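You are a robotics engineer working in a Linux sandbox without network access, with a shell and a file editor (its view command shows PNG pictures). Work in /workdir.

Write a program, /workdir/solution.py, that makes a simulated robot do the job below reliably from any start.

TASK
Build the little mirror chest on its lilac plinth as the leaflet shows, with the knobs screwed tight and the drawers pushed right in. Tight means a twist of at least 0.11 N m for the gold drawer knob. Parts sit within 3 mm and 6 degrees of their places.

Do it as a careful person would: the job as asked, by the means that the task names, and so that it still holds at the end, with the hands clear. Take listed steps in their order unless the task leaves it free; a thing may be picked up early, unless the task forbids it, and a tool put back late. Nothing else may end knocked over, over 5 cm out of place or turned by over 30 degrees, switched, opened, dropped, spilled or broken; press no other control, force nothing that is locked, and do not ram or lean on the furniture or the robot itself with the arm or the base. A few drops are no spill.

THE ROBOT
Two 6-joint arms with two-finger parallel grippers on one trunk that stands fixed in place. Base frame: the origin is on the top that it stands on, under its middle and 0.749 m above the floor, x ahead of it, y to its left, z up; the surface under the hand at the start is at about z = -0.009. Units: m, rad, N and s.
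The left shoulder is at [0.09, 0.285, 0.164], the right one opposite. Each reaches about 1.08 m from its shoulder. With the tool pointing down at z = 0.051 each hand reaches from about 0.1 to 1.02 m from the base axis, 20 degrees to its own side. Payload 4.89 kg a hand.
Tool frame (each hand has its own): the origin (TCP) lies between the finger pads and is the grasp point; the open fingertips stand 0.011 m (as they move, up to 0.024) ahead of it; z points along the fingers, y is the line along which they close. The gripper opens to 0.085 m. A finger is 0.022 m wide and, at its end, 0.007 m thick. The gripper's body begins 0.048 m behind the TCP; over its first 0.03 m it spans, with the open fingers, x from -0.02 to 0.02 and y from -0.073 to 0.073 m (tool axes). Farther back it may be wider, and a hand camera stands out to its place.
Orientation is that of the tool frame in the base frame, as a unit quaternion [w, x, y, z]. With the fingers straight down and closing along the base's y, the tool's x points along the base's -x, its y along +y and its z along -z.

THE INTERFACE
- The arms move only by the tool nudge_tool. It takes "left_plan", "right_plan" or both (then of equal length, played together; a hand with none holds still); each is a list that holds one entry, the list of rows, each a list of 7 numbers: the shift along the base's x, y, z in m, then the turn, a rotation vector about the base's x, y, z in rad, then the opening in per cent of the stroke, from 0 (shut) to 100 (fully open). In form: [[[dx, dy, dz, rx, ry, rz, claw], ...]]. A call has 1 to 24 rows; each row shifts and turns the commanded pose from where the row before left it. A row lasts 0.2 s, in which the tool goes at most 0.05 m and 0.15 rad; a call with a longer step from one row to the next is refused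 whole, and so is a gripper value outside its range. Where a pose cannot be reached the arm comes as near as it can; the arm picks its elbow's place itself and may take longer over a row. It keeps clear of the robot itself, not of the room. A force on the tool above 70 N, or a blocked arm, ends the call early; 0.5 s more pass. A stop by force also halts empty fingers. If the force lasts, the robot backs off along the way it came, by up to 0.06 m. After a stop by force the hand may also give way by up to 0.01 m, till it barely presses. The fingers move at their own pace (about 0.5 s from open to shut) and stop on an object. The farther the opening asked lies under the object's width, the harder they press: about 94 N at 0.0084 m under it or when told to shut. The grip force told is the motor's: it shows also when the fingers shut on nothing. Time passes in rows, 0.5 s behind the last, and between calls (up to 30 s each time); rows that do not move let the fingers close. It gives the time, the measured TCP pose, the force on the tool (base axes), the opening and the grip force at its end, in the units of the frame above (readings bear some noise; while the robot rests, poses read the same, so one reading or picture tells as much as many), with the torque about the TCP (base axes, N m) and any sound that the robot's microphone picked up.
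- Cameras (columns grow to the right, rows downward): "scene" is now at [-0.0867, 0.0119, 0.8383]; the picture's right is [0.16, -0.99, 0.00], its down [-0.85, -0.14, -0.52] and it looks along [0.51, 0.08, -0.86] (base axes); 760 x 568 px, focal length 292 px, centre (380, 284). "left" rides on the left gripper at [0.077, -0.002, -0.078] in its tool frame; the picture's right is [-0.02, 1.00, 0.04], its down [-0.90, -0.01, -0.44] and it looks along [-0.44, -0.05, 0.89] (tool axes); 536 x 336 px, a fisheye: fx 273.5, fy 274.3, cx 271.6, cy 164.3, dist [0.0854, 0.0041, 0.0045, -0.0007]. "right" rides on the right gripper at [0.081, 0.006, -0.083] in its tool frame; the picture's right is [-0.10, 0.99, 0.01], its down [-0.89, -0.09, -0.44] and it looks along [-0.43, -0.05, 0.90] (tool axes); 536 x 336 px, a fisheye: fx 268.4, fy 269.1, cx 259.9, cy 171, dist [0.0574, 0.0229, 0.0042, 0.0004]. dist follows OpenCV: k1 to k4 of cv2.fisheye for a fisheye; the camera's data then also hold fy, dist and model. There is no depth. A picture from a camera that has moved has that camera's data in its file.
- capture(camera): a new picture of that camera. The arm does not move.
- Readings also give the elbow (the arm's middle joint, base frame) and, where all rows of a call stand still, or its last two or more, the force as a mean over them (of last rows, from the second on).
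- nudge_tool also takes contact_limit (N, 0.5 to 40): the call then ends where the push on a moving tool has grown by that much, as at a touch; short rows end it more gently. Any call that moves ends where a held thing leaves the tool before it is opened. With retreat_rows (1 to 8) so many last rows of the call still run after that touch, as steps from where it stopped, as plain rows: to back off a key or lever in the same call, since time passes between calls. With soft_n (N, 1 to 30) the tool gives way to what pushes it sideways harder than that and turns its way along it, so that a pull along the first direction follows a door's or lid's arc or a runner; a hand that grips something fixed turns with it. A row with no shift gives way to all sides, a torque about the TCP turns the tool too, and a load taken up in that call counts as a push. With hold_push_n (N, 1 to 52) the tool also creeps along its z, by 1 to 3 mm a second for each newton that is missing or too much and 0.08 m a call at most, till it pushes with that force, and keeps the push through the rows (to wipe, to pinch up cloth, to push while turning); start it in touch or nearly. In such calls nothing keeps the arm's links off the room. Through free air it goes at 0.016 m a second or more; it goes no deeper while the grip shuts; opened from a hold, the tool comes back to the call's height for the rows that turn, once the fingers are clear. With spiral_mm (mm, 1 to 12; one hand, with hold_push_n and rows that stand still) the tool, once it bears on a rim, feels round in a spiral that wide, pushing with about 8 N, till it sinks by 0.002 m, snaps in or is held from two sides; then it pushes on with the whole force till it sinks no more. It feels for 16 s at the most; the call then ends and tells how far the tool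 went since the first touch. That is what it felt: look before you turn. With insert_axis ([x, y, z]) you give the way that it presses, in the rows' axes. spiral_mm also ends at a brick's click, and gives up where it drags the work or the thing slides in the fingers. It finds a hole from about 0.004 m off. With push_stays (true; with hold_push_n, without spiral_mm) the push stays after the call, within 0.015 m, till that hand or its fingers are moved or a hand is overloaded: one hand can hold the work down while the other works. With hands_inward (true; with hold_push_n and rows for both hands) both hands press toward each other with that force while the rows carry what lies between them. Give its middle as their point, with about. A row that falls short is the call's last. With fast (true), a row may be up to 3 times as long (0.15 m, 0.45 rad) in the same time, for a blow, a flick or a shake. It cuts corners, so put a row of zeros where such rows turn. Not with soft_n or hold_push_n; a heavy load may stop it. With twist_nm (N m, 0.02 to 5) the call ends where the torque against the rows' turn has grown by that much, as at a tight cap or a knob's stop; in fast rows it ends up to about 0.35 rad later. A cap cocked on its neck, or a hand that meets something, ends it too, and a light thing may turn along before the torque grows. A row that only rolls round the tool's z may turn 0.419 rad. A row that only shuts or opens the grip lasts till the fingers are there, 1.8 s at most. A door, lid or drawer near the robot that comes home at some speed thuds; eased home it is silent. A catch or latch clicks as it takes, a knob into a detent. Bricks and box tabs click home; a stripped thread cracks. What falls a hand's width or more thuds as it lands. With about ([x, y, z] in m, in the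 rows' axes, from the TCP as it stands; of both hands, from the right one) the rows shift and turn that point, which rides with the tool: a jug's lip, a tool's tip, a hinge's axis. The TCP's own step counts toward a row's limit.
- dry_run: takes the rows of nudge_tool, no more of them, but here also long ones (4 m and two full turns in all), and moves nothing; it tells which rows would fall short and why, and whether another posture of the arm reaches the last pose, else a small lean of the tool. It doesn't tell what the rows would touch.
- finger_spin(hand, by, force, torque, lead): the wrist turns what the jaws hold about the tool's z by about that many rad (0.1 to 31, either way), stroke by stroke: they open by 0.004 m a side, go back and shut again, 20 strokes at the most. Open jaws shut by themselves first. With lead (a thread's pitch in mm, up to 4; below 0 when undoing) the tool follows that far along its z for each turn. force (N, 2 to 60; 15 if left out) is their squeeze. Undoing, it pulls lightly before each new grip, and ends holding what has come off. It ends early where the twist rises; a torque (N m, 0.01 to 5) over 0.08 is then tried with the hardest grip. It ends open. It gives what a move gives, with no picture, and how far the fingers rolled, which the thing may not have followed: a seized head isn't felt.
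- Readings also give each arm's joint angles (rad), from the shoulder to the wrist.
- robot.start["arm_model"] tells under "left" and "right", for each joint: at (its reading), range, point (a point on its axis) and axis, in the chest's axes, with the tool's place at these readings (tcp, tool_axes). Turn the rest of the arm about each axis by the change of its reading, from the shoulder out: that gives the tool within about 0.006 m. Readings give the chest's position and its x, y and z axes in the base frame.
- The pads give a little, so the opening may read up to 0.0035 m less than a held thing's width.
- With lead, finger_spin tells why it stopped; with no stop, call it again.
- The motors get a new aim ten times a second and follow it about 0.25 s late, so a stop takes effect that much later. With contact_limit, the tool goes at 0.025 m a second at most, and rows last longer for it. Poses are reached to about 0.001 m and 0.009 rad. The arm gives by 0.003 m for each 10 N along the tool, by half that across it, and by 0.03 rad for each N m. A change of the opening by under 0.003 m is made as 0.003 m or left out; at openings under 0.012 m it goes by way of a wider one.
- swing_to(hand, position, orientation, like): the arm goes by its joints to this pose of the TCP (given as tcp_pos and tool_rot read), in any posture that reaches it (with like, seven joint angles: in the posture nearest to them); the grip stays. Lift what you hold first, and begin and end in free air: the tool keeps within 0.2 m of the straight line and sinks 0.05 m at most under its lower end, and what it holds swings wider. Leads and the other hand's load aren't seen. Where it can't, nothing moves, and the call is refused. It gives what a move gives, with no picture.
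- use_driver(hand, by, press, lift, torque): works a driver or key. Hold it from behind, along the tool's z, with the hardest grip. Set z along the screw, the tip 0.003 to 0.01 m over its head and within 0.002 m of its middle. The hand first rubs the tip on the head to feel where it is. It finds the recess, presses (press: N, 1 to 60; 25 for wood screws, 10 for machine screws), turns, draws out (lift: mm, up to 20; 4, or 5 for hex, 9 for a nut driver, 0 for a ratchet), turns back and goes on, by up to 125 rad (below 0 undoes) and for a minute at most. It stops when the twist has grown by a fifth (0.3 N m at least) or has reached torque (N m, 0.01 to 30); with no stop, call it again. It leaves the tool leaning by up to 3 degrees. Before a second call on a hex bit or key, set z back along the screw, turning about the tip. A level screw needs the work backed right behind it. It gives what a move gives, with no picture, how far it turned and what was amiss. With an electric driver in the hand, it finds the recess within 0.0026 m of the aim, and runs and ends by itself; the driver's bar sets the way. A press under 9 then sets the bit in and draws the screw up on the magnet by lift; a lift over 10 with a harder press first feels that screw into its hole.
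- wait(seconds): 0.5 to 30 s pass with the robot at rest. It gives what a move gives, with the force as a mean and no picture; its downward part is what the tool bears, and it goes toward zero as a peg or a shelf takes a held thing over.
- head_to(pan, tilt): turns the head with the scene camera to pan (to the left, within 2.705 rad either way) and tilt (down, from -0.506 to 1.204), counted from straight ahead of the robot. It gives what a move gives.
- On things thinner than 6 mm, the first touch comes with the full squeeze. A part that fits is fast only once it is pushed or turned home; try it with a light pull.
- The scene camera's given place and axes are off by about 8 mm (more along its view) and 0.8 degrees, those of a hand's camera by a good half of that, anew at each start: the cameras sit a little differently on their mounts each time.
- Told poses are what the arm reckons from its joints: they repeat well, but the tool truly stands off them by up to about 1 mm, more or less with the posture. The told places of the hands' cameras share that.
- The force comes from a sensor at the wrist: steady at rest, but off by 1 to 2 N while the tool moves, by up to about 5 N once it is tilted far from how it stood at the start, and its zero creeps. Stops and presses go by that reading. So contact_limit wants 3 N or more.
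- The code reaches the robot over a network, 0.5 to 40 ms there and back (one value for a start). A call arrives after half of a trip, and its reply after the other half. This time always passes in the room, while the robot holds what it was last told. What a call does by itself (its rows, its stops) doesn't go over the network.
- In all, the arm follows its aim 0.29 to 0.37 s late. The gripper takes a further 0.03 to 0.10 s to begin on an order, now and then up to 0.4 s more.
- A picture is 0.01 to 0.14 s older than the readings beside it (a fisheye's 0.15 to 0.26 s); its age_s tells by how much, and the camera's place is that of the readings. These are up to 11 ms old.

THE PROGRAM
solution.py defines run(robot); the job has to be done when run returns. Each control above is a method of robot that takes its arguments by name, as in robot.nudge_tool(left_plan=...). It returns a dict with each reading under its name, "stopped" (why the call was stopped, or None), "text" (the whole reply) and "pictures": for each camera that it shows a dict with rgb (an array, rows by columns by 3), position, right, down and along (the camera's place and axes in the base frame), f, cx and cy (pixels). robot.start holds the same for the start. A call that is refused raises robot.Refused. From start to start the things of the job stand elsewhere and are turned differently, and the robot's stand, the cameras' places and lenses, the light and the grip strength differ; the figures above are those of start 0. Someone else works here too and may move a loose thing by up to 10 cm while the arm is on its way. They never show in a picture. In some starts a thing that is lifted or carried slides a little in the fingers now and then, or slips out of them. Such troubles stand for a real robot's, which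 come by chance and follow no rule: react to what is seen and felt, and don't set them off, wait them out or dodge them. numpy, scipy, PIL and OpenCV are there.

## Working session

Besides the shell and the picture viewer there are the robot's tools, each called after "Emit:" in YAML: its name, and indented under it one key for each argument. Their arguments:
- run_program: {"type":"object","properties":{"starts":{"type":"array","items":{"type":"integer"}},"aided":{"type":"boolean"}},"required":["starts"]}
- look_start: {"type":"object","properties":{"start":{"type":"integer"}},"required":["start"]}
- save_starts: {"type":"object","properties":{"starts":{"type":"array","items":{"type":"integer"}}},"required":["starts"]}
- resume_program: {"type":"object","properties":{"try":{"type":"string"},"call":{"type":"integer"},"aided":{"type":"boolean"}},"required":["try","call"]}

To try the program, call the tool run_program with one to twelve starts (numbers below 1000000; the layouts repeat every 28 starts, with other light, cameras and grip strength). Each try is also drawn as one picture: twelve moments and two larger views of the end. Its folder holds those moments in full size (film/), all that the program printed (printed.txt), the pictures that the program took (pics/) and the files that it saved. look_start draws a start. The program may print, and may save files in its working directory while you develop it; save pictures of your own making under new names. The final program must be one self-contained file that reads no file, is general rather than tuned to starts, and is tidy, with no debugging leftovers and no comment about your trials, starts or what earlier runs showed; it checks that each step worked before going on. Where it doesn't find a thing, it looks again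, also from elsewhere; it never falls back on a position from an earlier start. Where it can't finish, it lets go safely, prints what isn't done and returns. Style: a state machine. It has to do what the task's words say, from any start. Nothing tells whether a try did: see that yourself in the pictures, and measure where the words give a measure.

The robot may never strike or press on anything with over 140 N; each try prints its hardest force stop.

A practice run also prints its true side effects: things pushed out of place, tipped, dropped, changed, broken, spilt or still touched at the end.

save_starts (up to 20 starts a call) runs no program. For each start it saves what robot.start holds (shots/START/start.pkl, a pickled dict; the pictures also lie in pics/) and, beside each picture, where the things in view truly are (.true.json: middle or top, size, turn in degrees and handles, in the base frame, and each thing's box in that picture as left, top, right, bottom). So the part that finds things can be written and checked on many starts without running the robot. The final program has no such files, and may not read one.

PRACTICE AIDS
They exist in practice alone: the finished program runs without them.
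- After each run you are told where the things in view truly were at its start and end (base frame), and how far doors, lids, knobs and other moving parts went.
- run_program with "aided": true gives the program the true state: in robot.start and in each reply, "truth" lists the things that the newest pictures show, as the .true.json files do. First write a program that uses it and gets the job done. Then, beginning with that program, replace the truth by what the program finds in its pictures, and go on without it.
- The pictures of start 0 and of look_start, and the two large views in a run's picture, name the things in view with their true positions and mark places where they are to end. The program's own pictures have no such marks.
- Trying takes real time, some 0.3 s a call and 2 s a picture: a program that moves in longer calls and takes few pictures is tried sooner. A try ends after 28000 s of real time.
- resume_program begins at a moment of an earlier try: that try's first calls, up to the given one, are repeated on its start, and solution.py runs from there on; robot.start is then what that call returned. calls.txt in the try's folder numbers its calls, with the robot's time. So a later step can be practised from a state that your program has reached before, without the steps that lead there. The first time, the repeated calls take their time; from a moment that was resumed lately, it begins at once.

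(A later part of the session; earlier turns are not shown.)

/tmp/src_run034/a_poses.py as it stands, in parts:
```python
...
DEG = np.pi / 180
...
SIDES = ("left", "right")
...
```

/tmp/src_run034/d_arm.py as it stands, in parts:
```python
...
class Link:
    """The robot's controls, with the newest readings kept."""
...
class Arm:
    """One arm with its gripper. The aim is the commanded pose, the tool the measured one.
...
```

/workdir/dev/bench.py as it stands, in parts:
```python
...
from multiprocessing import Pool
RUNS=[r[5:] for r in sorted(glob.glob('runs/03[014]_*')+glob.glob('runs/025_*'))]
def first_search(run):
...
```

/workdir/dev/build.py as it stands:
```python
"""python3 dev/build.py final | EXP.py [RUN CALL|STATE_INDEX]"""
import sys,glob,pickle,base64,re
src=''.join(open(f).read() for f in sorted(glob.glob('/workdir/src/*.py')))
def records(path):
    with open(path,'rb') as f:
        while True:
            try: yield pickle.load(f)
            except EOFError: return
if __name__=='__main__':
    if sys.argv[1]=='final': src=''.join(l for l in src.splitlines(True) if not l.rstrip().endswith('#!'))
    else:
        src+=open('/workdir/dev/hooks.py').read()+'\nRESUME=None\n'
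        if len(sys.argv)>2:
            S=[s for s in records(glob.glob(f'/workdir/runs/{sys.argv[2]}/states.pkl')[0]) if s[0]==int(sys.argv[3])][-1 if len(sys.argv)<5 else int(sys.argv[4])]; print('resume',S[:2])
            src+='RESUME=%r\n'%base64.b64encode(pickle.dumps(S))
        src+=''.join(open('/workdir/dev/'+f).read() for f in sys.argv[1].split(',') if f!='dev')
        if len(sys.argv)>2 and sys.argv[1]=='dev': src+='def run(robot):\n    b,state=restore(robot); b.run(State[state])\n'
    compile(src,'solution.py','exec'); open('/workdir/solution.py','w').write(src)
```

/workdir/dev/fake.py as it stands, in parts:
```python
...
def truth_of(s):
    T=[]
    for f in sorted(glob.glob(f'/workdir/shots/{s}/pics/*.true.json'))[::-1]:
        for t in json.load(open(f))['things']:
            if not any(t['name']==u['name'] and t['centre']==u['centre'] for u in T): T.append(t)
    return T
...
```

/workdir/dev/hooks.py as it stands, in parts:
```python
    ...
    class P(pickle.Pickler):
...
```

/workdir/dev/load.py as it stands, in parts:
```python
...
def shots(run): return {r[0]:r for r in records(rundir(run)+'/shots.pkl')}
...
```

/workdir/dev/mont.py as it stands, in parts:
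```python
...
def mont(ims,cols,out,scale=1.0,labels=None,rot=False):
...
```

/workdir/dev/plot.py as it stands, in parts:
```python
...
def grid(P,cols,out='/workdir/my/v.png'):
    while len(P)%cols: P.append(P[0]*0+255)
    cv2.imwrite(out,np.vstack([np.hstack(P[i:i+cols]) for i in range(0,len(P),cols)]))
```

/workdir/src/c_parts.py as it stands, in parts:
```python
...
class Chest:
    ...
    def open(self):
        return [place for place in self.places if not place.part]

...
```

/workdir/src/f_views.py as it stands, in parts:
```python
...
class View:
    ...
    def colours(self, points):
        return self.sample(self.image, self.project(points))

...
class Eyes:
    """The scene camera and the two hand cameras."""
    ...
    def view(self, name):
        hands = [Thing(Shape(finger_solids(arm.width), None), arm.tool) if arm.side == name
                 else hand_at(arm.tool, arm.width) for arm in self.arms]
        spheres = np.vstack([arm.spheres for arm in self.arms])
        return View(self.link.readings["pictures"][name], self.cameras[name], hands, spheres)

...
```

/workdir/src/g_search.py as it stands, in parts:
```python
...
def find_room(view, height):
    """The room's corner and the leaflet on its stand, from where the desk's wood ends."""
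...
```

```bash
cd /workdir && cat src/f_views.py | sed -n 1,135p; cat src/g_search.py | sed -n 1,125p
```

```text
# ------------------------------------------------------------------ pictures and edge fitting

Edges = namedtuple("Edges", "points pixels normals gains swells contrast")


class Camera:
    """The corrections to what the robot tells about one of its cameras, and to its colour cast."""

    DOUBT = np.array([5 * MM, 5 * MM, 8 * MM] + [0.7 * DEG] * 3 + [0.007, 0.005, 2, 2])

    def __init__(self):
        self.correct(np.zeros(10))
        self.greys = np.ones((1, 3), np.float32)

    def correct(self, values):
        self.mount, (self.zoom, self.bulge), self.slip = moved(values[:6]), values[6:8], values[8:]

    def cast(self, greys):
        """The colour cast, judging by these colours of grey things and by all earlier ones."""
        self.greys = np.vstack([self.greys, (greys + 1e-4) / (greys.mean(1, keepdims=True) + 1e-4)])
        return np.median(self.greys, 0)


class View:
    """One picture, with the hands (things), arms (spheres) and held part that stood in its way.

    Its colours are balanced on the fingers, which are grey.
    """

    SAMPLES_PER_PIXEL, GAMMA = 2, 2.2

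    def __init__(self, picture, camera, hands, spheres):
        self.picture, self.camera, self.hands, self.spheres, self.held = picture, camera, hands, spheres, {}
        self.image = (np.asarray(picture["rgb"], np.float32) / 255) ** self.GAMMA
        self.told = facing(picture["position"], picture["down"], picture["along"])
        fingers = self.project(np.vstack([hand.to_world(hand.shape.middles) for hand in hands]))
        self.image /= camera.cast(self.sample(cv2.blur(self.image, (5, 5)), fingers[self.frames(fingers)]))

    @property
    def pose(self):
        return self.told @ self.camera.mount

    @property
    def eye(self):
        return self.pose[:3, 3]

    def project(self, points):
        data, camera, where = self.picture, self.camera, self.pose
        own = (points - where[:3, 3]) @ where[:3, :3]
        angle = np.minimum(np.arctan2(norm(own[..., :2]), own[..., 2]), 1.5)
        if data.get("dist") is None:
            radius = np.tan(angle)
        else:
            radius = angle * np.polyval([*data["dist"][::-1], 1], angle ** 2)
        radius = (radius + camera.bulge * angle ** 3) * (1 + camera.zoom)
        focal = [data["f"], data.get("fy", data["f"])]
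        return unit(own[..., :2]) * radius[..., None] * focal + [data["cx"], data["cy"]] + camera.slip - 0.5

    def frames(self, pixels):
        return ((pixels > 3) & (pixels < np.array(self.image.shape[1::-1]) - 4)).all(1)

    def shows(self, points, things=()):
        """Whether each point lies in the picture with nothing in front of it."""
        shown, eye = self.frames(self.project(points)), self.eye
        rays, centres = points[shown] - eye, self.spheres - eye
        depths = unit(rays) @ centres.T
        crossed = (dot(centres, centres) - depths ** 2 < np.tile(Linkage.RADII, 2) ** 2)
        shown[shown] = ~(crossed & (depths > 0) & (depths < norm(rays)[:, None])).any(1)
        for thing in [*things, *self.hands]:
            if shown.any():
                shown[shown] = ~self.held.get(thing, thing).hides(eye, points[shown])
        return shown

    @staticmethod
    def sample(image, pixels, smooth=cv2.INTER_LINEAR):
        if not len(pixels):
            return np.zeros(pixels.shape[:-1] + image.shape[2:])
        flat = pixels.reshape(len(pixels), -1, 2).astype(np.float32)
        values = cv2.remap(image, flat, None, smooth, borderMode=cv2.BORDER_REPLICATE)
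        return values.reshape(pixels.shape[:-1] + image.shape[2:])

    def colours(self, points):
        return self.sample(self.image, self.project(points))

    def edges(self, thing, others, reach):
        """The visible edge points of a thing, and the contrast on a line of pixels across each.

        gains tell by how many pixels along that line a point moves for a shift in space, swells
        by how many it does if the thing looks thicker all round.
        """
        points, outside, ways, out = thing.shape.outline(thing.to_own(self.eye))
        shown = self.shows(thing.to_world(outside), [thing, *(other for other in others if other is not thing)])
        points, ways = thing.to_world(points[shown]), ways[shown] @ thing.pose[:3, :3].T
        pixels = self.project(points)
        slopes = (self.project(points[:, None] + 1e-5 * np.eye(3)) - pixels[:, None]) / 1e-5
        along = unit(np.einsum("nij,ni->nj", slopes, ways))
        normals = along[:, ::-1] * [-1, 1]
        k = self.SAMPLES_PER_PIXEL
        offsets = np.arange(-reach * k - 1, reach * k + 2) / k
        grid = (pixels[:, None, None] + offsets[:, None, None] * normals[:, None, None]
                + np.arange(-2, 3)[:, None] * along[:, None, None])
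        profile = self.sample(self.image, grid, cv2.INTER_CUBIC).mean(2)
        level = ndimage.maximum_filter1d(profile.mean(2), 6 * k + 1)[:, 1:-1].clip(0.003)
        contrast = norm(profile[:, 2:] - profile[:, :-2]) / (0.025 * np.sqrt(level) + 0.08 * level)
        gains = np.einsum("nij,nj->ni", slopes, normals)
        swells = np.sign(dot(gains, out[shown] @ thing.pose[:3, :3].T)) * norm(gains)
        return Edges(points, pixels, normals, gains, swells, contrast)


def nearest_peaks(contrast):
    """For each line of contrast: the offset in pixels of the likeliest edge, and a weight for it."""
    before, middle, after = contrast[:, :-2], contrast[:, 1:-1], contrast[:, 2:]
    peak = (middle >= before) & (middle > after)
    half = (middle.shape[1] - 1) / 2
    offsets = np.arange(-half, half + 1) + peak * (after - before) / np.maximum(4 * middle - 2 * (after + before), 1e-9)
    merit = peak * middle / (middle + 1) * np.exp(-1.4 * (offsets / (half + 1)) ** 2)
    best = (np.arange(len(merit)), merit.argmax(1))
    strength = (middle * peak)[best]
    return offsets[best] / View.SAMPLES_PER_PIXEL, strength ** 2 / (strength ** 2 + 1)


def gather_edges(things, views, others, reach):
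    if not views:
        raise Trouble("no camera could be brought into place")
    others = list(dict.fromkeys([*things, *others]))
    return Edges(*map(np.concatenate, zip(*(view.edges(thing, others, reach) for view in views for thing in things))))


def on_edge(edges):
    offsets, weights = nearest_peaks(edges.contrast)
    return weights * (np.abs(offsets) < np.maximum(0.8, 0.5 * MM * norm(edges.gains)))




# ------------------------------------------------------------------ finding things

def blueness(colours):
    """How much bluer than red colours are. The kit, but for its knobs, is bluer than the desk."""
    return np.log((colours[..., 2] + 0.004) / (colours[..., 0] + 0.004))


def is_lilac(colours):
    red, green, blue = np.moveaxis(np.log(colours + 0.004), -1, 0)
    return (red + blue - 2 * green > 0.36) & (blue - green > 0.12)


def level_grid(low, high, height, cell):
    x, y = np.meshgrid(np.arange(low[0], high[0], cell), np.arange(low[1], high[1], cell), indexing="ij")
    return np.stack([x, y, np.full(x.shape, height)], -1)


def find_room(view, height):
    """The room's corner and the leaflet on its stand, from where the desk's wood ends."""
    cell = 4 * MM
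    grid = level_grid((-0.1, -0.7), (1.0, 0.95), height, cell)
    tone = ndimage.gaussian_filter(blueness(view.colours(grid)), 1)
    wood = np.median(tone[norm(grid[..., :2] - [0.25, 0]) < 0.3])
    slope = np.stack([*np.gradient(tone), 0 * tone], -1)
    rim = (norm(slope) > 0.04) & (ndimage.minimum_filter(tone, 7) < wood + 0.4)
    rim[rim] = view.shows(grid[rim])
    beyond = np.roll(ndimage.minimum_filter1d(tone, 25, 0), -15, 0)
    slope[..., 0] *= (beyond > np.roll(tone, 2, 0) + 0.1) | (slope[..., 0] < slope[..., 1])
    points, slope = grid[rim], slope[rim] / (norm(slope[rim])[:, None] + 0.05)

    def border(angle, near, far, share):
        """The strength and the distance of the outermost strong border across that direction."""
        way = heading(angle)
        votes, steps = np.histogram(points @ way, np.arange(near, far, cell), weights=(slope @ way).clip(0) ** 4)
        votes = ndimage.gaussian_filter1d(votes, 1)
        k = np.flatnonzero((votes >= share * votes.max()) & (votes == ndimage.maximum_filter1d(votes, 15)))[-1]
        return votes[k], steps[k] + cell / 2

    angles = np.arange(-16, 16, 0.4) * DEG
    walls = np.array([[border(angle + turn, 0.45, 1.0, 0.35) for turn in (0, np.pi / 2)] for angle in angles])
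    k = walls[..., 0].sum(1).argmax()
    feet = np.array([border(angle, walls[k, 0, 1] - 0.32, walls[k, 0, 1] - 0.12, 1) for angle in angles])
    j = feet[:, 0].argmax()
    if min(*walls[k, :, 0], feet[j, 0]) < 8:
        raise Trouble("the desk's edges were not seen")
    corner = Thing(CORNER, turned(angles[k] * EZ) @ pose((*walls[k, :, 1], height)))
    return corner, find_leaflet(view, turned(angles[j] * EZ) @ pose((feet[j, 1], 0, height)))


def find_leaflet(view, foot):
    """The leaflet that leans back from the y axis of the given frame."""
    face = foot @ turned(EY * LEAFLET_LEAN)
    grid = level_grid((0.01, -0.5), (0.11, 0.5), 0, 4 * MM)[..., ::-1]
    colours = view.colours(apply(face, grid))
    tone = np.where(is_lilac(colours), np.percentile(blueness(colours), 20), blueness(colours))
    steps = ndimage.gaussian_filter1d(np.percentile(tone, 70, 0), 1.5, order=1)
    ys = grid[0, :, 1] / MM
    scores = np.outer(steps.clip(0), -steps) * (np.abs(ys - ys[:, None] - 430) < 70)
    right, left = ys[list(np.unravel_index(scores.argmax(), scores.shape))]
    return Thing(Shape([box("wall", (-13, 200), (right - 8, left + 8), (-20, 0.8 * (left - right)))], None), face)


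def outline_map(views, grid, order):
    """How the colour changes across a level grid, as complex numbers of up to unit length.

    With order 1 they point to the bluer side. With order 2 any change counts, and their angle is
    doubled, so that its sign does not matter.
    """
    coarse = grid[2::5, 2::5]
    field, total = np.zeros(grid.shape[:2], complex), 0.3
    for view in views:
        rays = coarse - view.eye
        weight = view.shows(coarse.reshape(-1, 3)).reshape(rays.shape[:2]) * unit(rays)[..., 2] ** 2 / norm(rays)
        weight = cv2.resize(ndimage.minimum_filter(weight, 3), grid.shape[1::-1])
        total = total + weight
        for part in ndimage.find_objects((weight > 0).astype(int)):
            colours = view.colours(grid[part])
            layers = blueness(colours)[..., None] if order == 1 else np.log(colours + 0.004)
            along_x, along_y = np.gradient(layers, axis=(0, 1))
            slope = ((along_x + 1j * along_y) ** order).mean(2)
            field[part] += weight[part] * slope / (np.abs(slope) + 0.08 ** order)
    return field / total


def likely_spots(views, half, height, region, order=1, is_round=False):
    """How much the outline of a level face with these half sizes stands out, and where; best first."""
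    cell = np.clip(half.min() / 8, 1.8 * MM, 3.5 * MM)
    reach = cell * (round(norm(half) / cell) + 3)
    grid = level_grid(region[0] - reach, region[1] + reach, height, cell)
    field = outline_map(views, grid, order).astype(np.complex64)
    patch = level_grid([-reach] * 2, [reach + cell / 2] * 2, 0, cell)
    yaws = np.arange(0, np.pi, np.pi if is_round else min(3 * cell / norm(half), 0.3) / order)
    scores = []
    for yaw in yaws:
        own = np.abs(apply(turned(-yaw * EZ), patch)[..., :2])
        depth = (half[0] - norm(own) if is_round else (half - own).min(2)) / cell
        along_x, along_y = np.gradient(depth)
        rim = (along_x + 1j * along_y) ** order * np.exp(-0.5 * order * depth ** 2)
        rim /= np.abs(rim).sum()
        scores.append(cv2.filter2D(field.real, -1, rim.real) + cv2.filter2D(field.imag, -1, rim.imag))
    best, yaw = np.max(scores, 0), yaws[np.argmax(scores, 0)]
    peaks = np.argwhere((best == ndimage.maximum_filter(best, round(half.min() / cell) + 5)) & (best > 0.12))
    return [(best[i, j], pose(grid[i, j]) @ turned(yaw[i, j] * EZ)) for i, j in peaks[np.argsort(-best[tuple(peaks.T)])]]


def seen_share(thing, view, others):
    points = thing.to_world(thing.shape.edge_points[::7])
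    return view.shows(points, [other for other in others if other is not thing]).mean()


def best_views(thing, views, others, count=3):
    merits = [seen_share(thing, view, others) / norm(view.eye - thing.middle) for view in views]
    return [views[k] for k in np.argsort(merits)[::-1][:count] if merits[k] >= 0.4 * max(merits)]


def colour_share(thing, views, others):
    """The share of the thing's visible surface that has a colour it may have, in the view with least glare."""
    points, names, shares = thing.to_world(thing.shape.face_points), thing.shape.face_colours, [0]
    for view in views:
        colours = view.colours(points)
        lilac, blue = is_lilac(colours), blueness(colours)
        fitting = np.select([np.isin(names, ("lilac", "pink")), names == "gold", names == "white", names == "mirror"],
                            [lilac, blue < -0.85, ~lilac & (blue > -1.1), True], ~lilac)
```

```bash
cd /workdir && cat src/h_plans.py
```

```text
# ------------------------------------------------------------------ planning

Plan = namedtuple("Plan", "cost arm part grip pick hold goal place", defaults=[None] * 3)
Strokes = namedtuple("Strokes", "swing first last pressing")
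HOVER, PICK_GAP, RELEASE_GAP = 0.1, 16 * MM, 8 * MM
KNOB_OUT, KNOB_STANDOFF = 4 * MM, 24 * MM


def cheapest(plans):
    return min((plan for plan in plans if plan.cost < np.inf), key=lambda plan: plan.cost, default=None)


def backed(tools, distances):
    """Each tool pose drawn back along its fingers by each of the distances."""
    return np.reshape(tools, (-1, 1, 4, 4)) @ pose(-np.multiply.outer(distances, EZ))


def awkwardness(desk, arm, ways, width):
    """How tight and how strained each way (a few tool poses) is; infinite if it is blocked."""
    costs = np.full(len(ways), np.inf)
    usable = ways[:, 0, 2, 2] < -0.3
    if usable.any():
        usable[usable] = desk.clearance(arm, ways[usable, 0], width) > MM
    if usable.any():
        tools = ways[usable].reshape(-1, 4, 4)
        gaps = desk.clearance(arm, tools, width).reshape(usable.sum(), -1)
        margins = arm.linkage.solve(tools)[1].reshape(gaps.shape).min(1)
        cost = (8 * MM / gaps.clip(MM, 15 * MM)).mean(1) + 0.3 / margins.clip(0.05, 0.8)
        costs[usable] = np.where(gaps.min(1) > MM, cost, np.inf)
    return costs


def picks(desk, part, pairs=None):
    """The ways to take a part from where it is, with these pairs of an arm and a grip or with any."""
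    for arm, grip in pairs or itertools.product(desk.arms, part.all_grips):
        tools = part.pose @ part.twins @ part.tool_for(grip)
        costs = awkwardness(desk, arm, backed(tools, (0, 0.012, 0.03, 0.06, HOVER)), grip.width * part.scale + PICK_GAP)
        tool = tools[costs.argmin()]
        refuges = costs.min() < np.inf and min(len(desk.refuges(arm, way)) for way in backed(tool, (0, HOVER))[0])
        if refuges:
            yield Plan(costs.min() + grip.cost + norm(part.middle - arm.linkage.base) + 3 / refuges, arm, part, grip, tool)


def put_down(desk, plan, goal, outward=EZ):
    """The plan, completed by bringing the part to the goal against that direction and letting it go."""
    part = plan.part
    tools = part.twins @ part.tool_for(plan.grip)
    coming = pose(np.multiply.outer((0.012, 0.04, 0.08), outward)) @ goal @ tools[:, None]
    ways = np.concatenate([backed(goal @ tools, (0, 0.03, 0.07)), coming], 1)
    costs = awkwardness(desk.without(part), plan.arm, ways, plan.grip.width * part.scale + RELEASE_GAP)
    return plan._replace(cost=plan.cost + costs.min(), hold=inverse(tools[costs.argmin()]), goal=goal)


def put_in(desk, chest, plan, place):
    """The plan, completed by fitting the part into its place."""
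    goal, kind = chest.goal(place), place.kind
    plan = put_down(desk, plan, goal @ pose(EZ * kind.short), goal[:3, 2])._replace(goal=goal, place=place)
    if plan.cost < np.inf and kind.name == "drawer":
        others = desk.without(plan.part, *chest.things).things
        if any(overlaps(plan.part.placed(goal @ pose(EZ * out)), others, -8 * MM, beneath=True) for out in (0.03, 0.1)):
            return plan._replace(cost=np.inf)
    if plan.cost < np.inf and kind.name == "knob":
        swing = strokes(desk.without(plan.part), chest, plan.arm, goal, plan.hold).swing
        return plan._replace(cost=plan.cost + 4 * (80 * DEG / swing - 1) if swing > 25 * DEG else np.inf)
    return plan


def swung(goal, hold, angles, out):
    """The tool's poses as it turns a knob clockwise by the angles, that far out from its goal."""
    return goal @ pose(EZ * out) @ turned(-np.multiply.outer(angles, EZ)) @ inverse(hold)


def strokes(desk, chest, arm, goal, hold):
    """The widest swing with which the arm can turn a knob while the other hand presses on the top."""
    angles = np.arange(-70, 71, 10) * DEG
    near, far = swung(goal, hold, angles, KNOB_OUT), swung(goal, hold, angles, KNOB_STANDOFF)
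    free = np.abs(near[:, 2, 1]) < np.sin(45 * DEG)
    for tools, room in ((near, 2 * MM), (far, 7 * MM)):
        free[free] = desk.clearance(arm, tools[free], 29 * MM) > room
    best = Strokes(0.0, 0.0, 0.0, None)
    for pressing in pressings(desk, desk.other(arm), chest.named("top")[0].part) if free.any() else ():
        clear = free.copy()
        for tools in (near, far):
            clear[clear] = desk.among([]).clearance(arm, tools[clear], 29 * MM, beside=hand_at(pressing, 0)) > 5 * MM
        for run in ndimage.find_objects(ndimage.label(clear)[0]):
            if np.ptp(angles[run]) > best.swing + DEG:
                best = Strokes(np.ptp(angles[run]), *angles[run][[0, -1]], pressing)
        if (clear == free).all():
            break
    return best


def pressings(desk, arm, top):
    """The poses in which the arm's shut fingers can bear on the chest's top."""
    spots = [(x, y, z) for x in (0, -35, 35) for y, z in ((-11, 8), (19, 26))]
    tools = np.array([top.at(*spot) @ facing(EZ * fingertip(0), closing, -EZ)
                      for spot in spots for closing in (EX, -EX, EY, -EY)])
    return tools[awkwardness(desk, arm, backed(tools, (0.012, 0.06)), 0) < 3]


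def drawer_pushes(desk, chest, place):
    """The ways to push a drawer home with the fingertips on its face."""
    drawer = chest.model(place)
    for arm, grip in itertools.product(desk.arms, DRAWER_PUSHES):
        tool = drawer.tool_for(grip)
        way = drawer.pose @ pose(np.multiply.outer((0.004, 0.02, 0.05), EZ)) @ tool
        cost = awkwardness(desk.without(place.part), arm, way[None], grip.width)[0]
        yield Plan(cost + grip.cost + sum(apart(arm.aim, way[0])), arm, drawer, grip, way[0], inverse(tool), drawer.pose, place)


def patch(half_length, front, back):
    """Points just above the desk that cover a rectangle (mm) around the plinth."""
    xs, ys = np.linspace(-half_length, half_length, half_length // 11), np.linspace(front, back, (back - front) // 22)
    return tips(xs, ys) + EZ * 8 * MM


class Site:
    """Where the chest is to be built: the hands need room and reach at its front."""

    FOOT, AROUND, APRON = patch(105, -47, 47), patch(150, -90, 90), patch(115, -190, -90)
    LEAST_COST, HANDY = 5.5, 4.0

    def __init__(self, desk, chest):
        self.desk, self.chest = desk, chest
        start = chest.plinth.pose
        spots = np.vstack([level_grid((0.2, -0.1), (0.39, 0.2), start[2, 3], 0.03).reshape(-1, 3), start[:3, 3]])
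        turns = turned(np.multiply.outer(np.arange(-175, 180, 14) * DEG, EZ)) @ pose(axes=start[:3, :3])
        sites = np.array([start, *(pose(spot) @ turn for spot in spots for turn in turns)])
        queue = sorted((effort + self.LEAST_COST, k, False) for k, effort in enumerate(self.efforts(sites)))
        takes = functools.lru_cache(maxsize=None)(lambda part: list(picks(desk, part)))
        while queue and queue[0][0] < np.inf:
            cost, k, worked_out = heapq.heappop(queue)
            self.pose = sites[k]
            if not worked_out:
                heapq.heappush(queue, (cost - self.LEAST_COST + self.work_cost(), k, True))
            elif (self.reached or self.drag()) and all(self.set_aside(part, takes(part)) for part in self.in_the_way()):
                note("site", rel(start, self.pose), cost, [part.kind.name for part in self.in_the_way()])  #!
                return
        note("site: none")  #!
        self.pose = start

    @property
    def movable(self):
        """The parts that are neither in the chest nor in a rack's slot."""
        racks = [thing for thing in self.desk.things if thing.shape in RACKS]
        return [part for part in self.desk.without(*self.chest.things, *racks).things if not overlaps(part, racks, 4 * MM)]

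    def astray(self):
        """The parts that have fallen over or lie on other things."""
        return [part for part in self.movable
                if not part.upright or part.to_world(part.shape.cover)[:, 2].min() > self.desk.height + 4 * MM]

    def swept(self, site):
        return apply(between(self.chest.plinth.pose, site, 10), self.FOOT * self.chest.scale).reshape(-1, 3)

    def efforts(self, sites):
        """What it takes to bring the plinth to each site and to clear the room there."""
        start, movable = self.chest.plinth.pose, self.movable
        distances, angles = apart(start, sites)
        efforts = 1.5 * (np.arange(len(sites)) > 0) + distances / 0.1 + angles / (90 * DEG)
        swept, around, apron = np.array([self.swept(site) for site in sites]), apply(sites, self.AROUND), apply(sites, self.APRON)
        for thing in self.desk.without(*self.chest.things).things + self.desk.fixtures:
            passing, beside, ahead = (thing.gap(points, 0.015).min(1) for points in (swept, around, apron))
            if thing in movable:
                efforts += 1.2 * ((passing < 0.015) | (np.minimum(beside, ahead) < 0.005))
            else:
                efforts += np.where(passing < passing[0] - 0.006, np.inf, 400 * (0.005 - beside).clip(0))
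        return efforts

    def preview(self, keep=()):
        """The desk and the chest at the site with its walls and top on; of the movable parts, those to keep."""
        chest = Chest(self.chest.plinth.placed(self.pose))
        for place in chest.places[:6]:
            place.part = chest.model(place)
        return self.desk.among(self.desk.without(*self.chest.things, *self.movable).things + chest.things + list(keep)), chest

    @staticmethod
    def puts(desk, chest, place):
        for arm, grip in itertools.product(desk.arms, place.kind.grips):
            yield put_in(desk, chest, Plan(0.0, arm, chest.model(place), grip, None), place)

    def work_cost(self):
        """How awkward the outer knobs and drawers are to fit at the site."""
        desk, chest = self.preview()
        cost = 0.0
        for place in chest.named("knob")[::2] + chest.named("drawer")[::2]:
            if cost < np.inf:
                cost += min(plan.cost for plan in self.puts(desk, chest, place))
        return cost

    def drag(self):
        """A plan to slide the plinth to the site by its long wall, or None."""
        start, site, wall = self.chest.plinth.pose, self.pose, self.chest.model(self.chest.places[0])
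        desk = self.desk.without(*self.movable, *self.chest.things)
        plans = []
        for arm, grip in itertools.product(desk.arms, wall.kind.grips[:6]):
            tool = wall.pose @ wall.tool_for(grip)
            way = np.array([start, *between(start, site, 18)]) @ inverse(start) @ tool
            cost = awkwardness(desk, arm, np.vstack([way, *backed(way[[0, -1]], [HOVER])])[None], grip.width + PICK_GAP)[0]
            plans.append(Plan(cost + grip.cost, arm, self.chest.places[0].part, grip, tool, inverse(tool) @ start, site))
        return cheapest(plans)

    @property
    def reached(self):
        distance, angle = apart(self.chest.plinth.pose, self.pose)
        return distance < 0.01 and angle < 5 * DEG

    def in_the_path(self):
        """The parts that the plinth would run into."""
        return [part for part in self.movable if not self.reached and part.gap(self.swept(self.pose), 0.02).min() < 0.015]

    def in_the_way(self):
        """The parts in the plinth's path, and those that could not be taken from beside the chest."""
        desk, around = self.preview()[0], apply(self.pose, self.AROUND)
        return self.in_the_path() + [part for part in self.movable if part.gap(around, 0.06).min() < 0.05
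                                     and not any(plan.cost < self.HANDY for plan in picks(desk, part))]

    def in_front(self):
        """The parts in front of the chest, nearest first."""
        mouth = apply(self.pose, patch(105, -130, -60))
        gaps = {part: part.gap(mouth, 0.1).min() for part in self.movable}
        return [part for part in sorted(gaps, key=gaps.get) if gaps[part] < 0.1]

    def free_spots(self, part, rest):
        """Poses in which the part could rest so on the desk, clear of the work and the other things; best first."""
        cell, low = 0.01, np.array([-0.1, -0.55])
        grid = level_grid(low, (0.8, 0.7), self.desk.height + 6 * MM, cell)
        claimed = np.vstack([self.swept(self.pose), apply(self.pose, np.vstack([self.AROUND, self.APRON]))])
        room = np.min([spatial.KDTree(claimed).query(grid)[0],
                       *(thing.gap(grid, 0.06) for thing in self.desk.without(part).things + self.desk.fixtures)], 0)
        spots = pose(level_grid((0.08, -0.4), (0.62, 0.5), self.desk.height, 0.035).reshape(-1, 1, 3))
        turns = np.array(spins((0, 0, 0), 1 if part.shape is KNOB and rest[2, 2] else 10))
        spots = (spots @ turns @ rest).reshape(-1, 4, 4)
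        cells = np.round((apply(spots, part.shape.cover)[..., :2] - low) / cell).astype(int)
        gaps = room[cells[..., 0], cells[..., 1]].min(1)
        order = np.argsort(norm(spots[:, :3, 3] - part.middle) - 8 * gaps)
        return spots[order[gaps[order] > 0.02]]

    def set_aside(self, part, takes):
        """A plan that stands the part on a free spot from which it can go on to its place, or None.

        A fallen part may first have to be laid on another face, from which it can be turned farther.
        """
        desk, chest = self.preview()
        place = next(place for place, real in zip(chest.places, self.chest.places) if real.kind is part.kind and not real.part)
        desk = desk.without(*(other.part for other in chest.places[chest.places.index(place):]))
        onward = sorted(self.puts(desk, chest, place), key=lambda plan: plan.cost + plan.grip.cost)
        onward = [(plan.arm, plan.grip) for plan in onward[:4] if plan.cost < np.inf]
        later = self.desk if place.part else self.preview(self.movable)[0]
        takes, rests = sorted(takes, key=lambda plan: plan.cost), part.releases
        for k, rest in enumerate(rests[:1] if part.upright else rests):
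            usable = [take for take in takes if part.can_rest(rest, take.grip)][:8]
            if k and usable:
                turning = [grip for grip in sorted(part.all_grips, key=lambda grip: grip.cost)
                           if part.can_rest(rest, grip) and any(part.can_rest(better, grip) for better in rests[:k])]
                onward = list(itertools.product(desk.arms, turning[:4]))
            for tried, spot in enumerate(self.free_spots(part, rest)[:200] if usable and onward else ()):
                if any(plan.cost - plan.grip.cost < self.HANDY for plan in picks(later.without(part), part.placed(spot), onward)):
                    plan = cheapest(put_down(self.desk, take, spot) for take in usable if take.cost < usable[0].cost + 2 + tried / 5)
                    if plan:
                        return plan
        return None
```

```bash
cd /workdir && cat dev/load.py | head -60; cat dev/t_room.py; tail -12 runs/fake27/log.txt | cut -c1-150; grep -n " plan \|site" runs/fake27/log.txt | cut -c1-130 | head -40
```

```text
"""exec solution.py (dev build) and give access to saved states/shots"""
import os,sys; os.environ['OMP_NUM_THREADS']='1'; sys.path.insert(0,'/workdir/dev'); os.chdir('/workdir')
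import glob
from build import records
from mont import mont
from fake import Fake,truth_of
exec(compile(''.join(open(f).read() for f in sorted(glob.glob('/workdir/src/*.py'))+['/workdir/dev/hooks.py']+[f'/workdir/dev/{x}' for x in os.environ.get('EXTRA','').split(',') if x]),'sol','exec'))
note=lambda *a:print(*[round(float(x),2) if isinstance(x,(float,np.floating)) else x for x in a])
unpack=_load
def rundir(run): return glob.glob(f'/workdir/runs/{run}')[0]
def state(run,calls): return _load([s for s in records(rundir(run)+'/states.pkl') if s[0]<=calls][-1][2],None)
def shots(run): return {r[0]:r for r in records(rundir(run)+'/shots.pkl')}
def view_of(rec,after=None):
    """the view, and the builder as it was when the picture was taken (or at record `after`)"""
    n,name,r,data=rec; b=_load((after or rec)[3],None); P=dict(r['pictures'][name]); P['rgb']=cv2.imdecode(P['rgb'],1); b.link.readings.update(r,pictures={name:P})
    v=b.lookout.eyes.view(name); v.number=n; return v,b
def draw(view,things,others=(),k=2,box=None):
    x0,y0,w,h=box or (0,0,*view.image.shape[1::-1]); im=cv2.resize(np.asarray(view.picture['rgb'])[y0:y0+h,x0:x0+w],None,fx=k,fy=k,interpolation=cv2.INTER_CUBIC)
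    for t in things:
        for u in view.edges(t,list(dict.fromkeys([*things,*others])),1).pixels-[x0,y0]: cv2.circle(im,tuple(int(x) for x in np.round(((u+.5)*k-.5)*8)),6,(0,255,0),-1,cv2.LINE_AA,3)
    return im
if __name__=='__main__':
    S=shots(sys.argv[1]); idx=eval(sys.argv[2])
    mont([cv2.imdecode(S[i][2]['pictures'][S[i][1]]['rgb'],1) for i in idx],int(sys.argv[3]),'my/v.png',float(sys.argv[4]),list(idx),True)
from lib import *
def start_view(s):
    class R: pass
    R.start=pickle.load(open(f'shots/{s}/start.pkl','rb')); l=Link(R); a=[Arm(l,h) for h in SIDES]; return Eyes(l,a).view('scene')
if __name__=='__main__':
  ims=[];lab=[]
  for s,v in [(s,views_of(f'runs/013_start{s}/shots.pkl',s)[0]) for s in (3,22,15,25,16,10)]+[(s,start_view(s)) for s in [*range(11),39,*range(12,28)]]:
    sc,C=find_walls(v,-.005); im=np.array(v.picture['rgb'])
    for P in([[0,0,0],[0,-1.2,0]],[[0,0,0],[-.8,0,0]],[[0,0,0],[0,0,.5]]): cv2.line(im,*[tuple(map(int,u)) for u in v.project(apply(C,np.array(P,float)))],(0,255,0),2)
    ims.append(im[130:400,130:630]); lab.append(f'{s} {sc:.0f} {C[0,3]:.3f} {C[1,3]:.3f} {show(C)[5]}')
  mont(ims,6,'my/v.png',.62,lab)
  936 #742 TROUBLE there is no way to fit the rail
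  936 #742 == RECOVER
  936 #742 == CHOOSE
  936 #742 TROUBLE there is no way to fit the rail
  936 #742 == RECOVER
  936 #742 == CHOOSE
  936 #742 TROUBLE there is no way to fit the rail
  936 #742 == RECOVER
  936 #742 == CHOOSE
  936 #742 TROUBLE there is no way to fit the rail
  936 #742 == GIVE_UP
  936 #742 == FINISH
22:   87 #88 site [47.0, -98.4, 0.0, 0.0, 0.0, 147.0] 13.18 ['knob', 'knob']
24:   87 #88 plan Handling knob left 3.4 tilt 0.0
32:  115 #105 plan Seating long wall right 3.51 tilt 0.0
47:  150 #129 plan Dragging long wall right 1.12 tilt 0.0
53:  174 #143 plan Seating short wall right 3.66 tilt 0.0
70:  202 #171 plan Seating short wall right 3.49 tilt 0.0
87:  238 #199 plan Seating short wall right 3.66 tilt 0.0
104:  276 #227 plan Seating short wall left 6.57 tilt 45.0
121:  305 #255 plan Seating top right 5.27 tilt 15.0
145:  353 #295 plan Sliding drawer right 4.05 tilt 55.0
166:  390 #325 plan Pushing drawer right 1.68 tilt 45.0
173:  402 #335 plan Handling knob left 3.42 tilt 0.0
181:  428 #351 plan Handling drawer left 3.15 tilt 0.0
189:  449 #366 plan Sliding drawer right 3.27 tilt 45.0
210:  492 #400 plan Pushing drawer right 1.54 tilt 45.0
217:  504 #410 plan Handling drawer left 3.56 tilt 0.0
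225:  533 #426 plan Sliding drawer right 5.73 tilt 55.0
246:  575 #459 plan Pushing drawer right 1.94 tilt 45.0
253:  587 #469 plan Screwing knob right 3.27 tilt 55.0
289:  670 #532 plan Screwing knob right 4.21 tilt 55.0
325:  754 #595 plan Screwing knob right 4.07 tilt 55.0
361:  838 #659 plan Seating post right 3.2 tilt 0.0
379:  869 #687 plan Seating post right 3.13 tilt 0.0
397:  900 #714 plan Seating pane right 3.18 tilt 0.0
```

```bash
cd /workdir && cat > /tmp/t1.py <<'E'
exec(open('/workdir/dev/load.py').read().split("if __name__")[0])
import inspect
src=open('/workdir/src/g_search.py').read()
s=src[src.index('def find_room'):src.index('def find_leaflet')].replace("    if min(*walls","    global DBG; DBG=(walls[k,:,0],feet[j,0],angles[k]/DEG,angles[j]/DEG,walls[k,:,1],feet[j,1])\n    if 0 and min(*walls")
exec(s)
def start_view(s):
    class R: pass
    R.start=pickle.load(open(f'shots/{s}/start.pkl','rb')); l=Link(R); a=[Arm(l,h) for h in SIDES]; return Eyes(l,a).view('scene')
ims=[]
for s in sorted(map(int,os.listdir('shots'))):
    try: v=start_view(s)
    except Exception as e: continue
    c,l=find_room(v,-.005); print(s,np.round(DBG[0]),round(DBG[1]),np.round(DBG[2:4],1),np.round(DBG[4],3),round(DBG[5],3),np.round(l.shape.solids[0].low[1]*1000),np.round(l.shape.solids[0].high[1]*1000))
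    if s in(8,27): ims.append(np.array(v.picture['rgb'])[90:420,130:630])
mont(ims,2,'my/v.png',1.5,['8','27'])
for d in sorted(glob.glob('runs/03[0-4]_*')):
    try: rec=next(r for r in records(d+'/shots.pkl') if r[1]=='scene')
    except Exception: continue
    try:
        class R: pass
        st=int(d.split('start')[1]); R.start=pickle.load(open(f'shots/{st%28 if st%28!=11 else 39}/start.pkl','rb')); l=Link(R); a=[Arm(l,h) for h in SIDES]
        n,name,r,data=rec; P=dict(r['pictures'][name]); P['rgb']=cv2.imdecode(P['rgb'],1); l.readings.update(r,pictures={**R.start['pictures'],name:P}); v=Eyes(l,a).view('scene')
        c,l=find_room(v,-.005); print(d[5:],np.round(DBG[0]),round(DBG[1]),end=' | ')
    except Exception as e: print(d,e)
E
python3 /tmp/t1.py
```

```text
0 [53. 42.] 61 [-1.6 -1.6] [0.716 0.692] 0.51 -192.0 264.0
1 [63. 32.] 49 [-0.4  0.8] [0.744 0.676] 0.534 -236.0 208.0
2 [76. 34.] 44 [-2.4 -4. ] [0.692 0.704] 0.486 -128.0 292.0
3 [70. 31.] 45 [-4. -4.] [0.66  0.616] 0.462 -268.0 144.0
4 [70. 61.] 48 [-6.  -0.4] [0.736 0.624] 0.494 -340.0 68.0
5 [63. 38.] 39 [ 0.4 -4. ] [0.724 0.676] 0.494 -272.0 168.0
6 [82. 50.] 54 [5.2 5.2] [0.676 0.628] 0.466 -280.0 172.0
7 [68. 39.] 42 [-3.2 -8. ] [0.716 0.64 ] 0.502 -240.0 172.0
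8 [39.  6.] 46 [-5.6 -8.4] [0.732 0.64 ] 0.518 -188.0 292.0
9 [68. 46.] 46 [5.2 4.4] [0.724 0.648] 0.518 -324.0 144.0
10 [50. 21.] 47 [-3.2 -3.6] [0.712 0.528] 0.506 -260.0 188.0
12 [68. 24.] 43 [6. 4.] [0.664 0.588] 0.45 -300.0 156.0
13 [76. 69.] 62 [-6.  -4.4] [0.74  0.652] 0.506 -296.0 144.0
14 [65. 26.] 35 [ 1.6 -1.2] [0.74  0.588] 0.514 -296.0 168.0
15 [33. 25.] 36 [-0.4 -0.4] [0.716 0.628] 0.514 -252.0 192.0
16 [71. 22.] 55 [-3.2 -3.2] [0.712 0.632] 0.514 -256.0 164.0
17 [34. 10.] 33 [4.8 2.8] [0.716 0.668] 0.498 -168.0 244.0
18 [80. 44.] 50 [-0.4 -0.8] [0.724 0.612] 0.518 -284.0 136.0
19 [78. 30.] 46 [-0.4 -1.6] [0.696 0.556] 0.494 -312.0 128.0
20 [32. 15.] 51 [3.2 2. ] [0.712 0.604] 0.51 -312.0 156.0
21 [45. 14.] 56 [7.6 7.2] [0.7   0.548] 0.474 -376.0 92.0
22 [69. 43.] 45 [6.8 4.8] [0.616 0.54 ] 0.406 -376.0 88.0
23 [76. 64.] 46 [0.4 0. ] [0.732 0.6  ] 0.526 -300.0 136.0
24 [68. 36.] 53 [-2.  -3.6] [0.696 0.712] 0.466 -208.0 252.0
25 [78. 19.] 48 [4.  7.6] [0.712 0.604] 0.49 -380.0 32.0
26 [68. 16.] 54 [-2.8  0.8] [0.748 0.676] 0.538 -284.0 148.0
27 [78. 65.] 31 [ 4.8 14. ] [0.74  0.644] 0.454 -268.0 140.0
39 [75. 22.] 58 [-1.2 -5.6] [0.744 0.672] 0.51 -252.0 192.0
030_start10 [45. 21.] 42 | 030_start14 [58. 25.] 35 | 030_start15 [44. 32.] 39 | 030_start16 [69. 55.] 55 | 030_start17 [34. 34.] 35 | 030_start18 [76. 60.] 51 | 030_start19 [81. 61.] 44 | 030_start20 [49. 32.] 55 | 030_start21 [60. 51.] 55 | 030_start24 [64. 67.] 53 | 030_start50 [81. 46.] 49 | 030_start9 [67. 52.] 47 | 031_start10 [45. 21.] 43 | 031_start15 [42. 31.] 38 | 031_start17 [34. 34.] 35 | 031_start18 [76. 60.] 51 | 031_start2 [73. 74.] 48 | 031_start20 [49. 32.] 55 | 031_start25 [76. 33.] 48 | 031_start26 [72. 73.] 55 | 031_start27 [71. 58.] 34 | 031_start35 [73. 58.] 38 | 031_start5 [65.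 55.] 37 | 031_start50 [82. 45.] 49 | 034_start28 [80. 84.] 70 | 034_start29 [65. 65.] 50 | 034_start30 [81. 74.] 50 | 034_start31 [87. 72.] 54 | 034_start36 [43. 64.] 51 | 034_start37 [38. 24.] 52 | 034_start42 [53. 33.] 48 | 034_start43 [40. 31.] 41 | 034_start46 [56. 51.] 35 | 034_start47 [70. 64.] 44 | 034_start49 [39.  8.] 53 | 034_start54 [51. 58.] 40 | 
```

View /workdir/my/v.png

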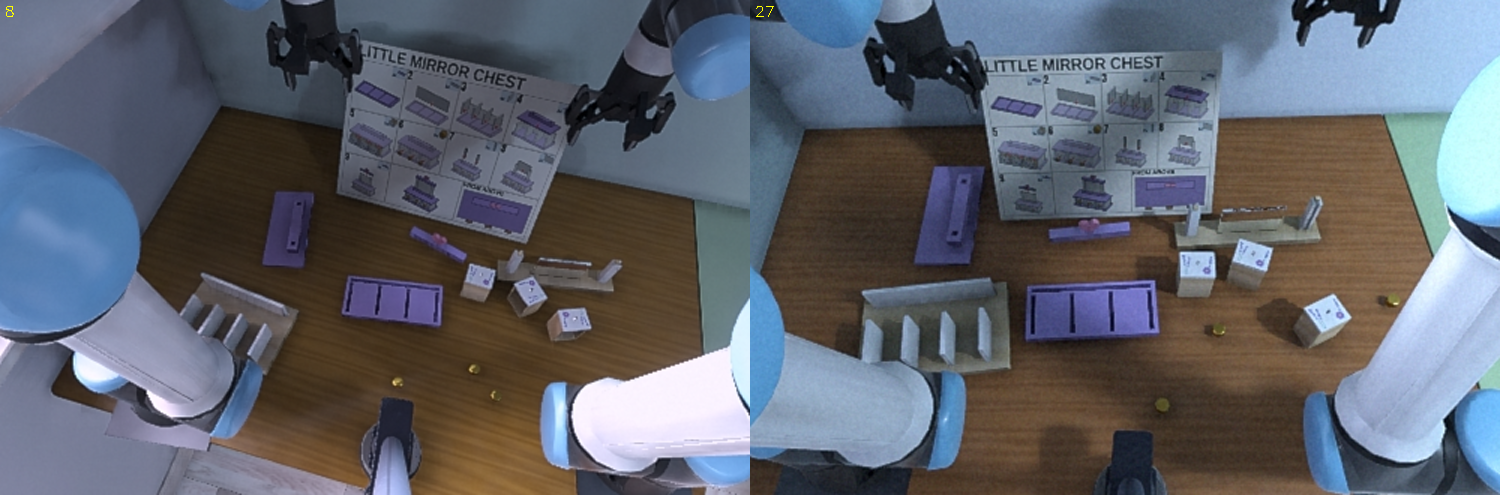

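```bash
cd /workdir && cat > dev/bench_room.py <<'E'
exec(open('/workdir/dev/load.py').read().split("if __name__")[0])
def scene_views():
    out=[]
    for s in sorted(map(int,os.listdir('shots'))):
        class R: pass
        try: R.start=pickle.load(open(f'shots/{s}/start.pkl','rb'))
        except Exception: continue
        l=Link(R); a=[Arm(l,h) for h in SIDES]; out.append((f's{s}',s,Eyes(l,a).view('scene')))
    for d in sorted(glob.glob('runs/02[45]_*')+glob.glob('runs/03[014]_*')+glob.glob('runs/03[7-9]_*')+glob.glob('runs/04*')):
        try: rec=next(r for r in records(d+'/shots.pkl') if r[1]=='scene')
        except Exception: continue
        class R: pass
        st=int(d.split('start')[1]); lay=st%28 if st%28!=11 else 39
        R.start=pickle.load(open(f'shots/{lay}/start.pkl','rb')); l=Link(R); a=[Arm(l,h) for h in SIDES]
        n,name,r,data=rec; P=dict(r['pictures'][name]); P['rgb']=cv2.imdecode(P['rgb'],1); l.readings.update(r,pictures={**R.start['pictures'],name:P}); out.append((d[5:].replace('start',''),lay,Eyes(l,a).view('scene')))
    return out
E
cat > /tmp/t1.py <<'E'
exec(open('/workdir/dev/bench_room.py').read())
src=open('/workdir/src/g_search.py').read()
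s=src[src.index('def find_room'):src.index('def find_leaflet')].replace("    if min(*walls","    global DBG; DBG=dict(locals())\n    if 0 and min(*walls")
exec(s)
V=scene_views(); ims=[];lab=[]
for n,lay,v in V:
    if n in('s8','s27','034_49','s17'):
        find_room(v,-.005); D=DBG; im=np.repeat(np.clip((D['tone']-D['wood']+.5)*110,0,255).astype(np.uint8)[...,None],3,2); im2=(np.clip(v.colours(D['grid']),0,1)**(1/2.2)*255).astype(np.uint8); im2[D['rim']]=(0,255,0)
        ims+= [im[::-1,::-1].copy(),im2[::-1,::-1].copy()]; lab+=[n,n]
print([t['name'] for t in truth_of(27)], [t for t in truth_of(27) if 'leaf' in t['name']])
mont(ims,4,'my/v.png',1.1,lab)
E
python3 /tmp/t1.py
```

```text
['lilac chest plinth', 'short chest wall', 'short chest wall', 'short chest wall', 'short chest wall', 'long chest wall', 'lilac chest top', 'floral chest drawer', 'floral chest drawer', 'floral chest drawer', 'grooved mirror post', 'grooved mirror post', 'acrylic mirror pane', 'lilac heart rail', 'gold drawer knob', 'gold drawer knob'] []
```

View /workdir/my/v.png

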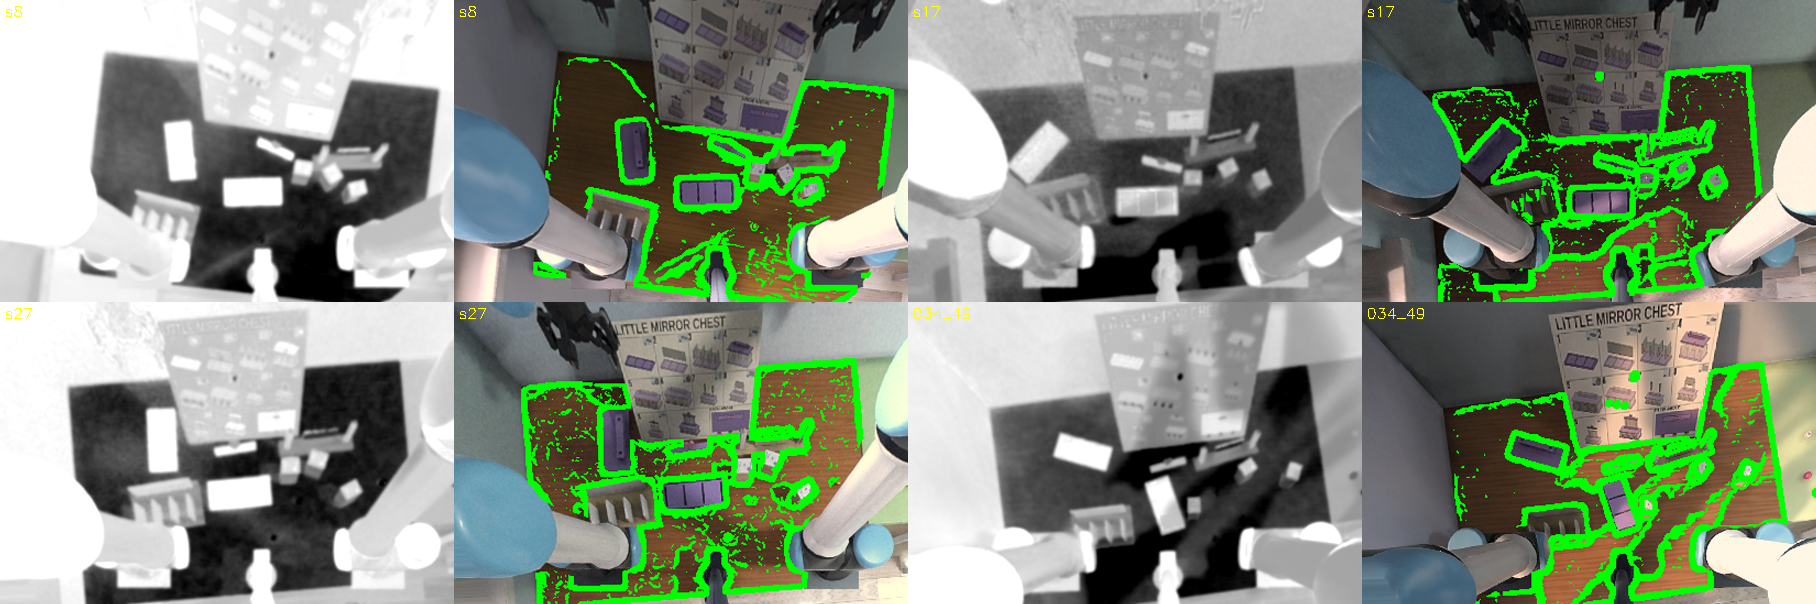

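```bash
cd /workdir && cat > /tmp/t1.py <<'E'
exec(open('/workdir/dev/bench_room.py').read())
src=open('/workdir/src/g_search.py').read()
s=src[src.index('def find_room'):src.index('def find_leaflet')].replace("    if min(*walls","    global DBG; DBG=dict(locals())\n    if 0 and min(*walls")
def variant(a,b):
    t=s
    if a: t=t.replace("wood + 0.4)",f"wood + {a}*(np.median(tone[grid[...,0]>0.8])-wood))")
    if b: t=t.replace("(beyond > np.roll(tone, 2, 0) + 0.1)",f"(beyond > np.roll(tone,2,0)+np.maximum(0.1,{b}*(np.roll(ndimage.percentile_filter(tone,35,(25,1)),-15,0)-np.roll(tone,2,0))))")
    return t
V=scene_views(); res={}
for key in[(0,0),(.6,.6),(.6,.75),(.7,.7)]:
    exec(variant(*key)); R=[]
    for n,lay,v in V:
        c,l=find_room(v,-.005); D=DBG; k,j=D['k'],D['j']
        R.append([*D['walls'][k,:,0],D['feet'][j,0],D['angles'][k]/DEG,D['angles'][j]/DEG,*D['walls'][k,:,1]*1000,D['feet'][j,1]*1000,l.shape.solids[0].low[1]*1000,l.shape.solids[0].high[1]*1000])
    res[key]=np.array(R)
L=np.array([l for _,l,_ in V]); A=np.array(list(res.values()))
med=np.array([np.median(A[:,L==l].reshape(-1,10),0) for l in L])
for key,R in res.items():
    print(key,len(R),'weakest',np.sort(R[:,:3],0)[:3].T.round().tolist())
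    for (n,_,_),r,m in zip(V,R,med):
        if (np.abs(r-m)[3:]>[2.5,2.5,25,25,22,30,30]).any(): print('   ',n,(r-m)[3:].round(1))
E
time python3 /tmp/t1.py
```

```text
(0, 0) 79 weakest [[32.0, 33.0, 34.0], [6.0, 8.0, 10.0], [31.0, 33.0, 34.0]]
    s10 [   0.4    0.4    4.  -112.     8.    -4.     0. ]
    s22 [ -0.4  -2.8 -18.    6.  -14.   34.   24. ]
    s27 [   0.     9.2   -4.     0.   -48.   -80.  -112. ]
    031_27 [   0.     9.2   -4.     0.   -48.   -80.  -108. ]
    034_28 [ 0.  0. 40. 32. 28. -4. 16.]
    034_31 [ 0.   0.4 32.  12.  28.   0.  12. ]
    034_37 [  2.    1.6  24.  -24.   20.  -44.  -24. ]
    034_47 [ 0.  -0.4  4.  32.   4.  18.  20. ]
(0.6, 0.6) 79 weakest [[52.0, 54.0, 54.0], [14.0, 23.0, 24.0], [32.0, 33.0, 33.0]]
    034_28 [ 0.  0. 40. 32. 28. -4. 16.]
    034_31 [ 0.   0.4 32.  12.  28.   0.  12. ]
    034_37 [  1.6   1.6  28.  -20.   20.  -44.  -24. ]
    034_47 [-0.4 -0.4  4.  36.   4.  18.  20. ]
(0.6, 0.75) 79 weakest [[49.0, 51.0, 51.0], [14.0, 23.0, 24.0], [24.0, 24.0, 26.0]]
    s8 [ 0.  0.  0.  0.  0. 60.  0.]
    034_28 [-0.4 -0.4 40.  36.  28.   0.  20. ]
    034_31 [ 0.   0.4 32.  12.  28.   0.  12. ]
    034_37 [  1.6   1.6  28.  -20.   20.  -44.  -24. ]
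    034_47 [-0.4  0.4  4.  36.   4.  10.  16. ]
(0.7, 0.7) 79 weakest [[54.0, 54.0, 56.0], [14.0, 23.0, 25.0], [25.0, 26.0, 28.0]]
    034_28 [ 0.  -0.4 40.  32.  28.   0.  20. ]
    034_31 [ 0.   0.4 32.  12.  28.   0.  12. ]
    034_37 [  2.    1.6  28.  -24.   20.  -44.  -24. ]
    034_47 [-0.4  0.4  4.  36.   4.  10.  16. ]
real	0m56.856s
user	0m55.380s
sys	0m1.656s
```

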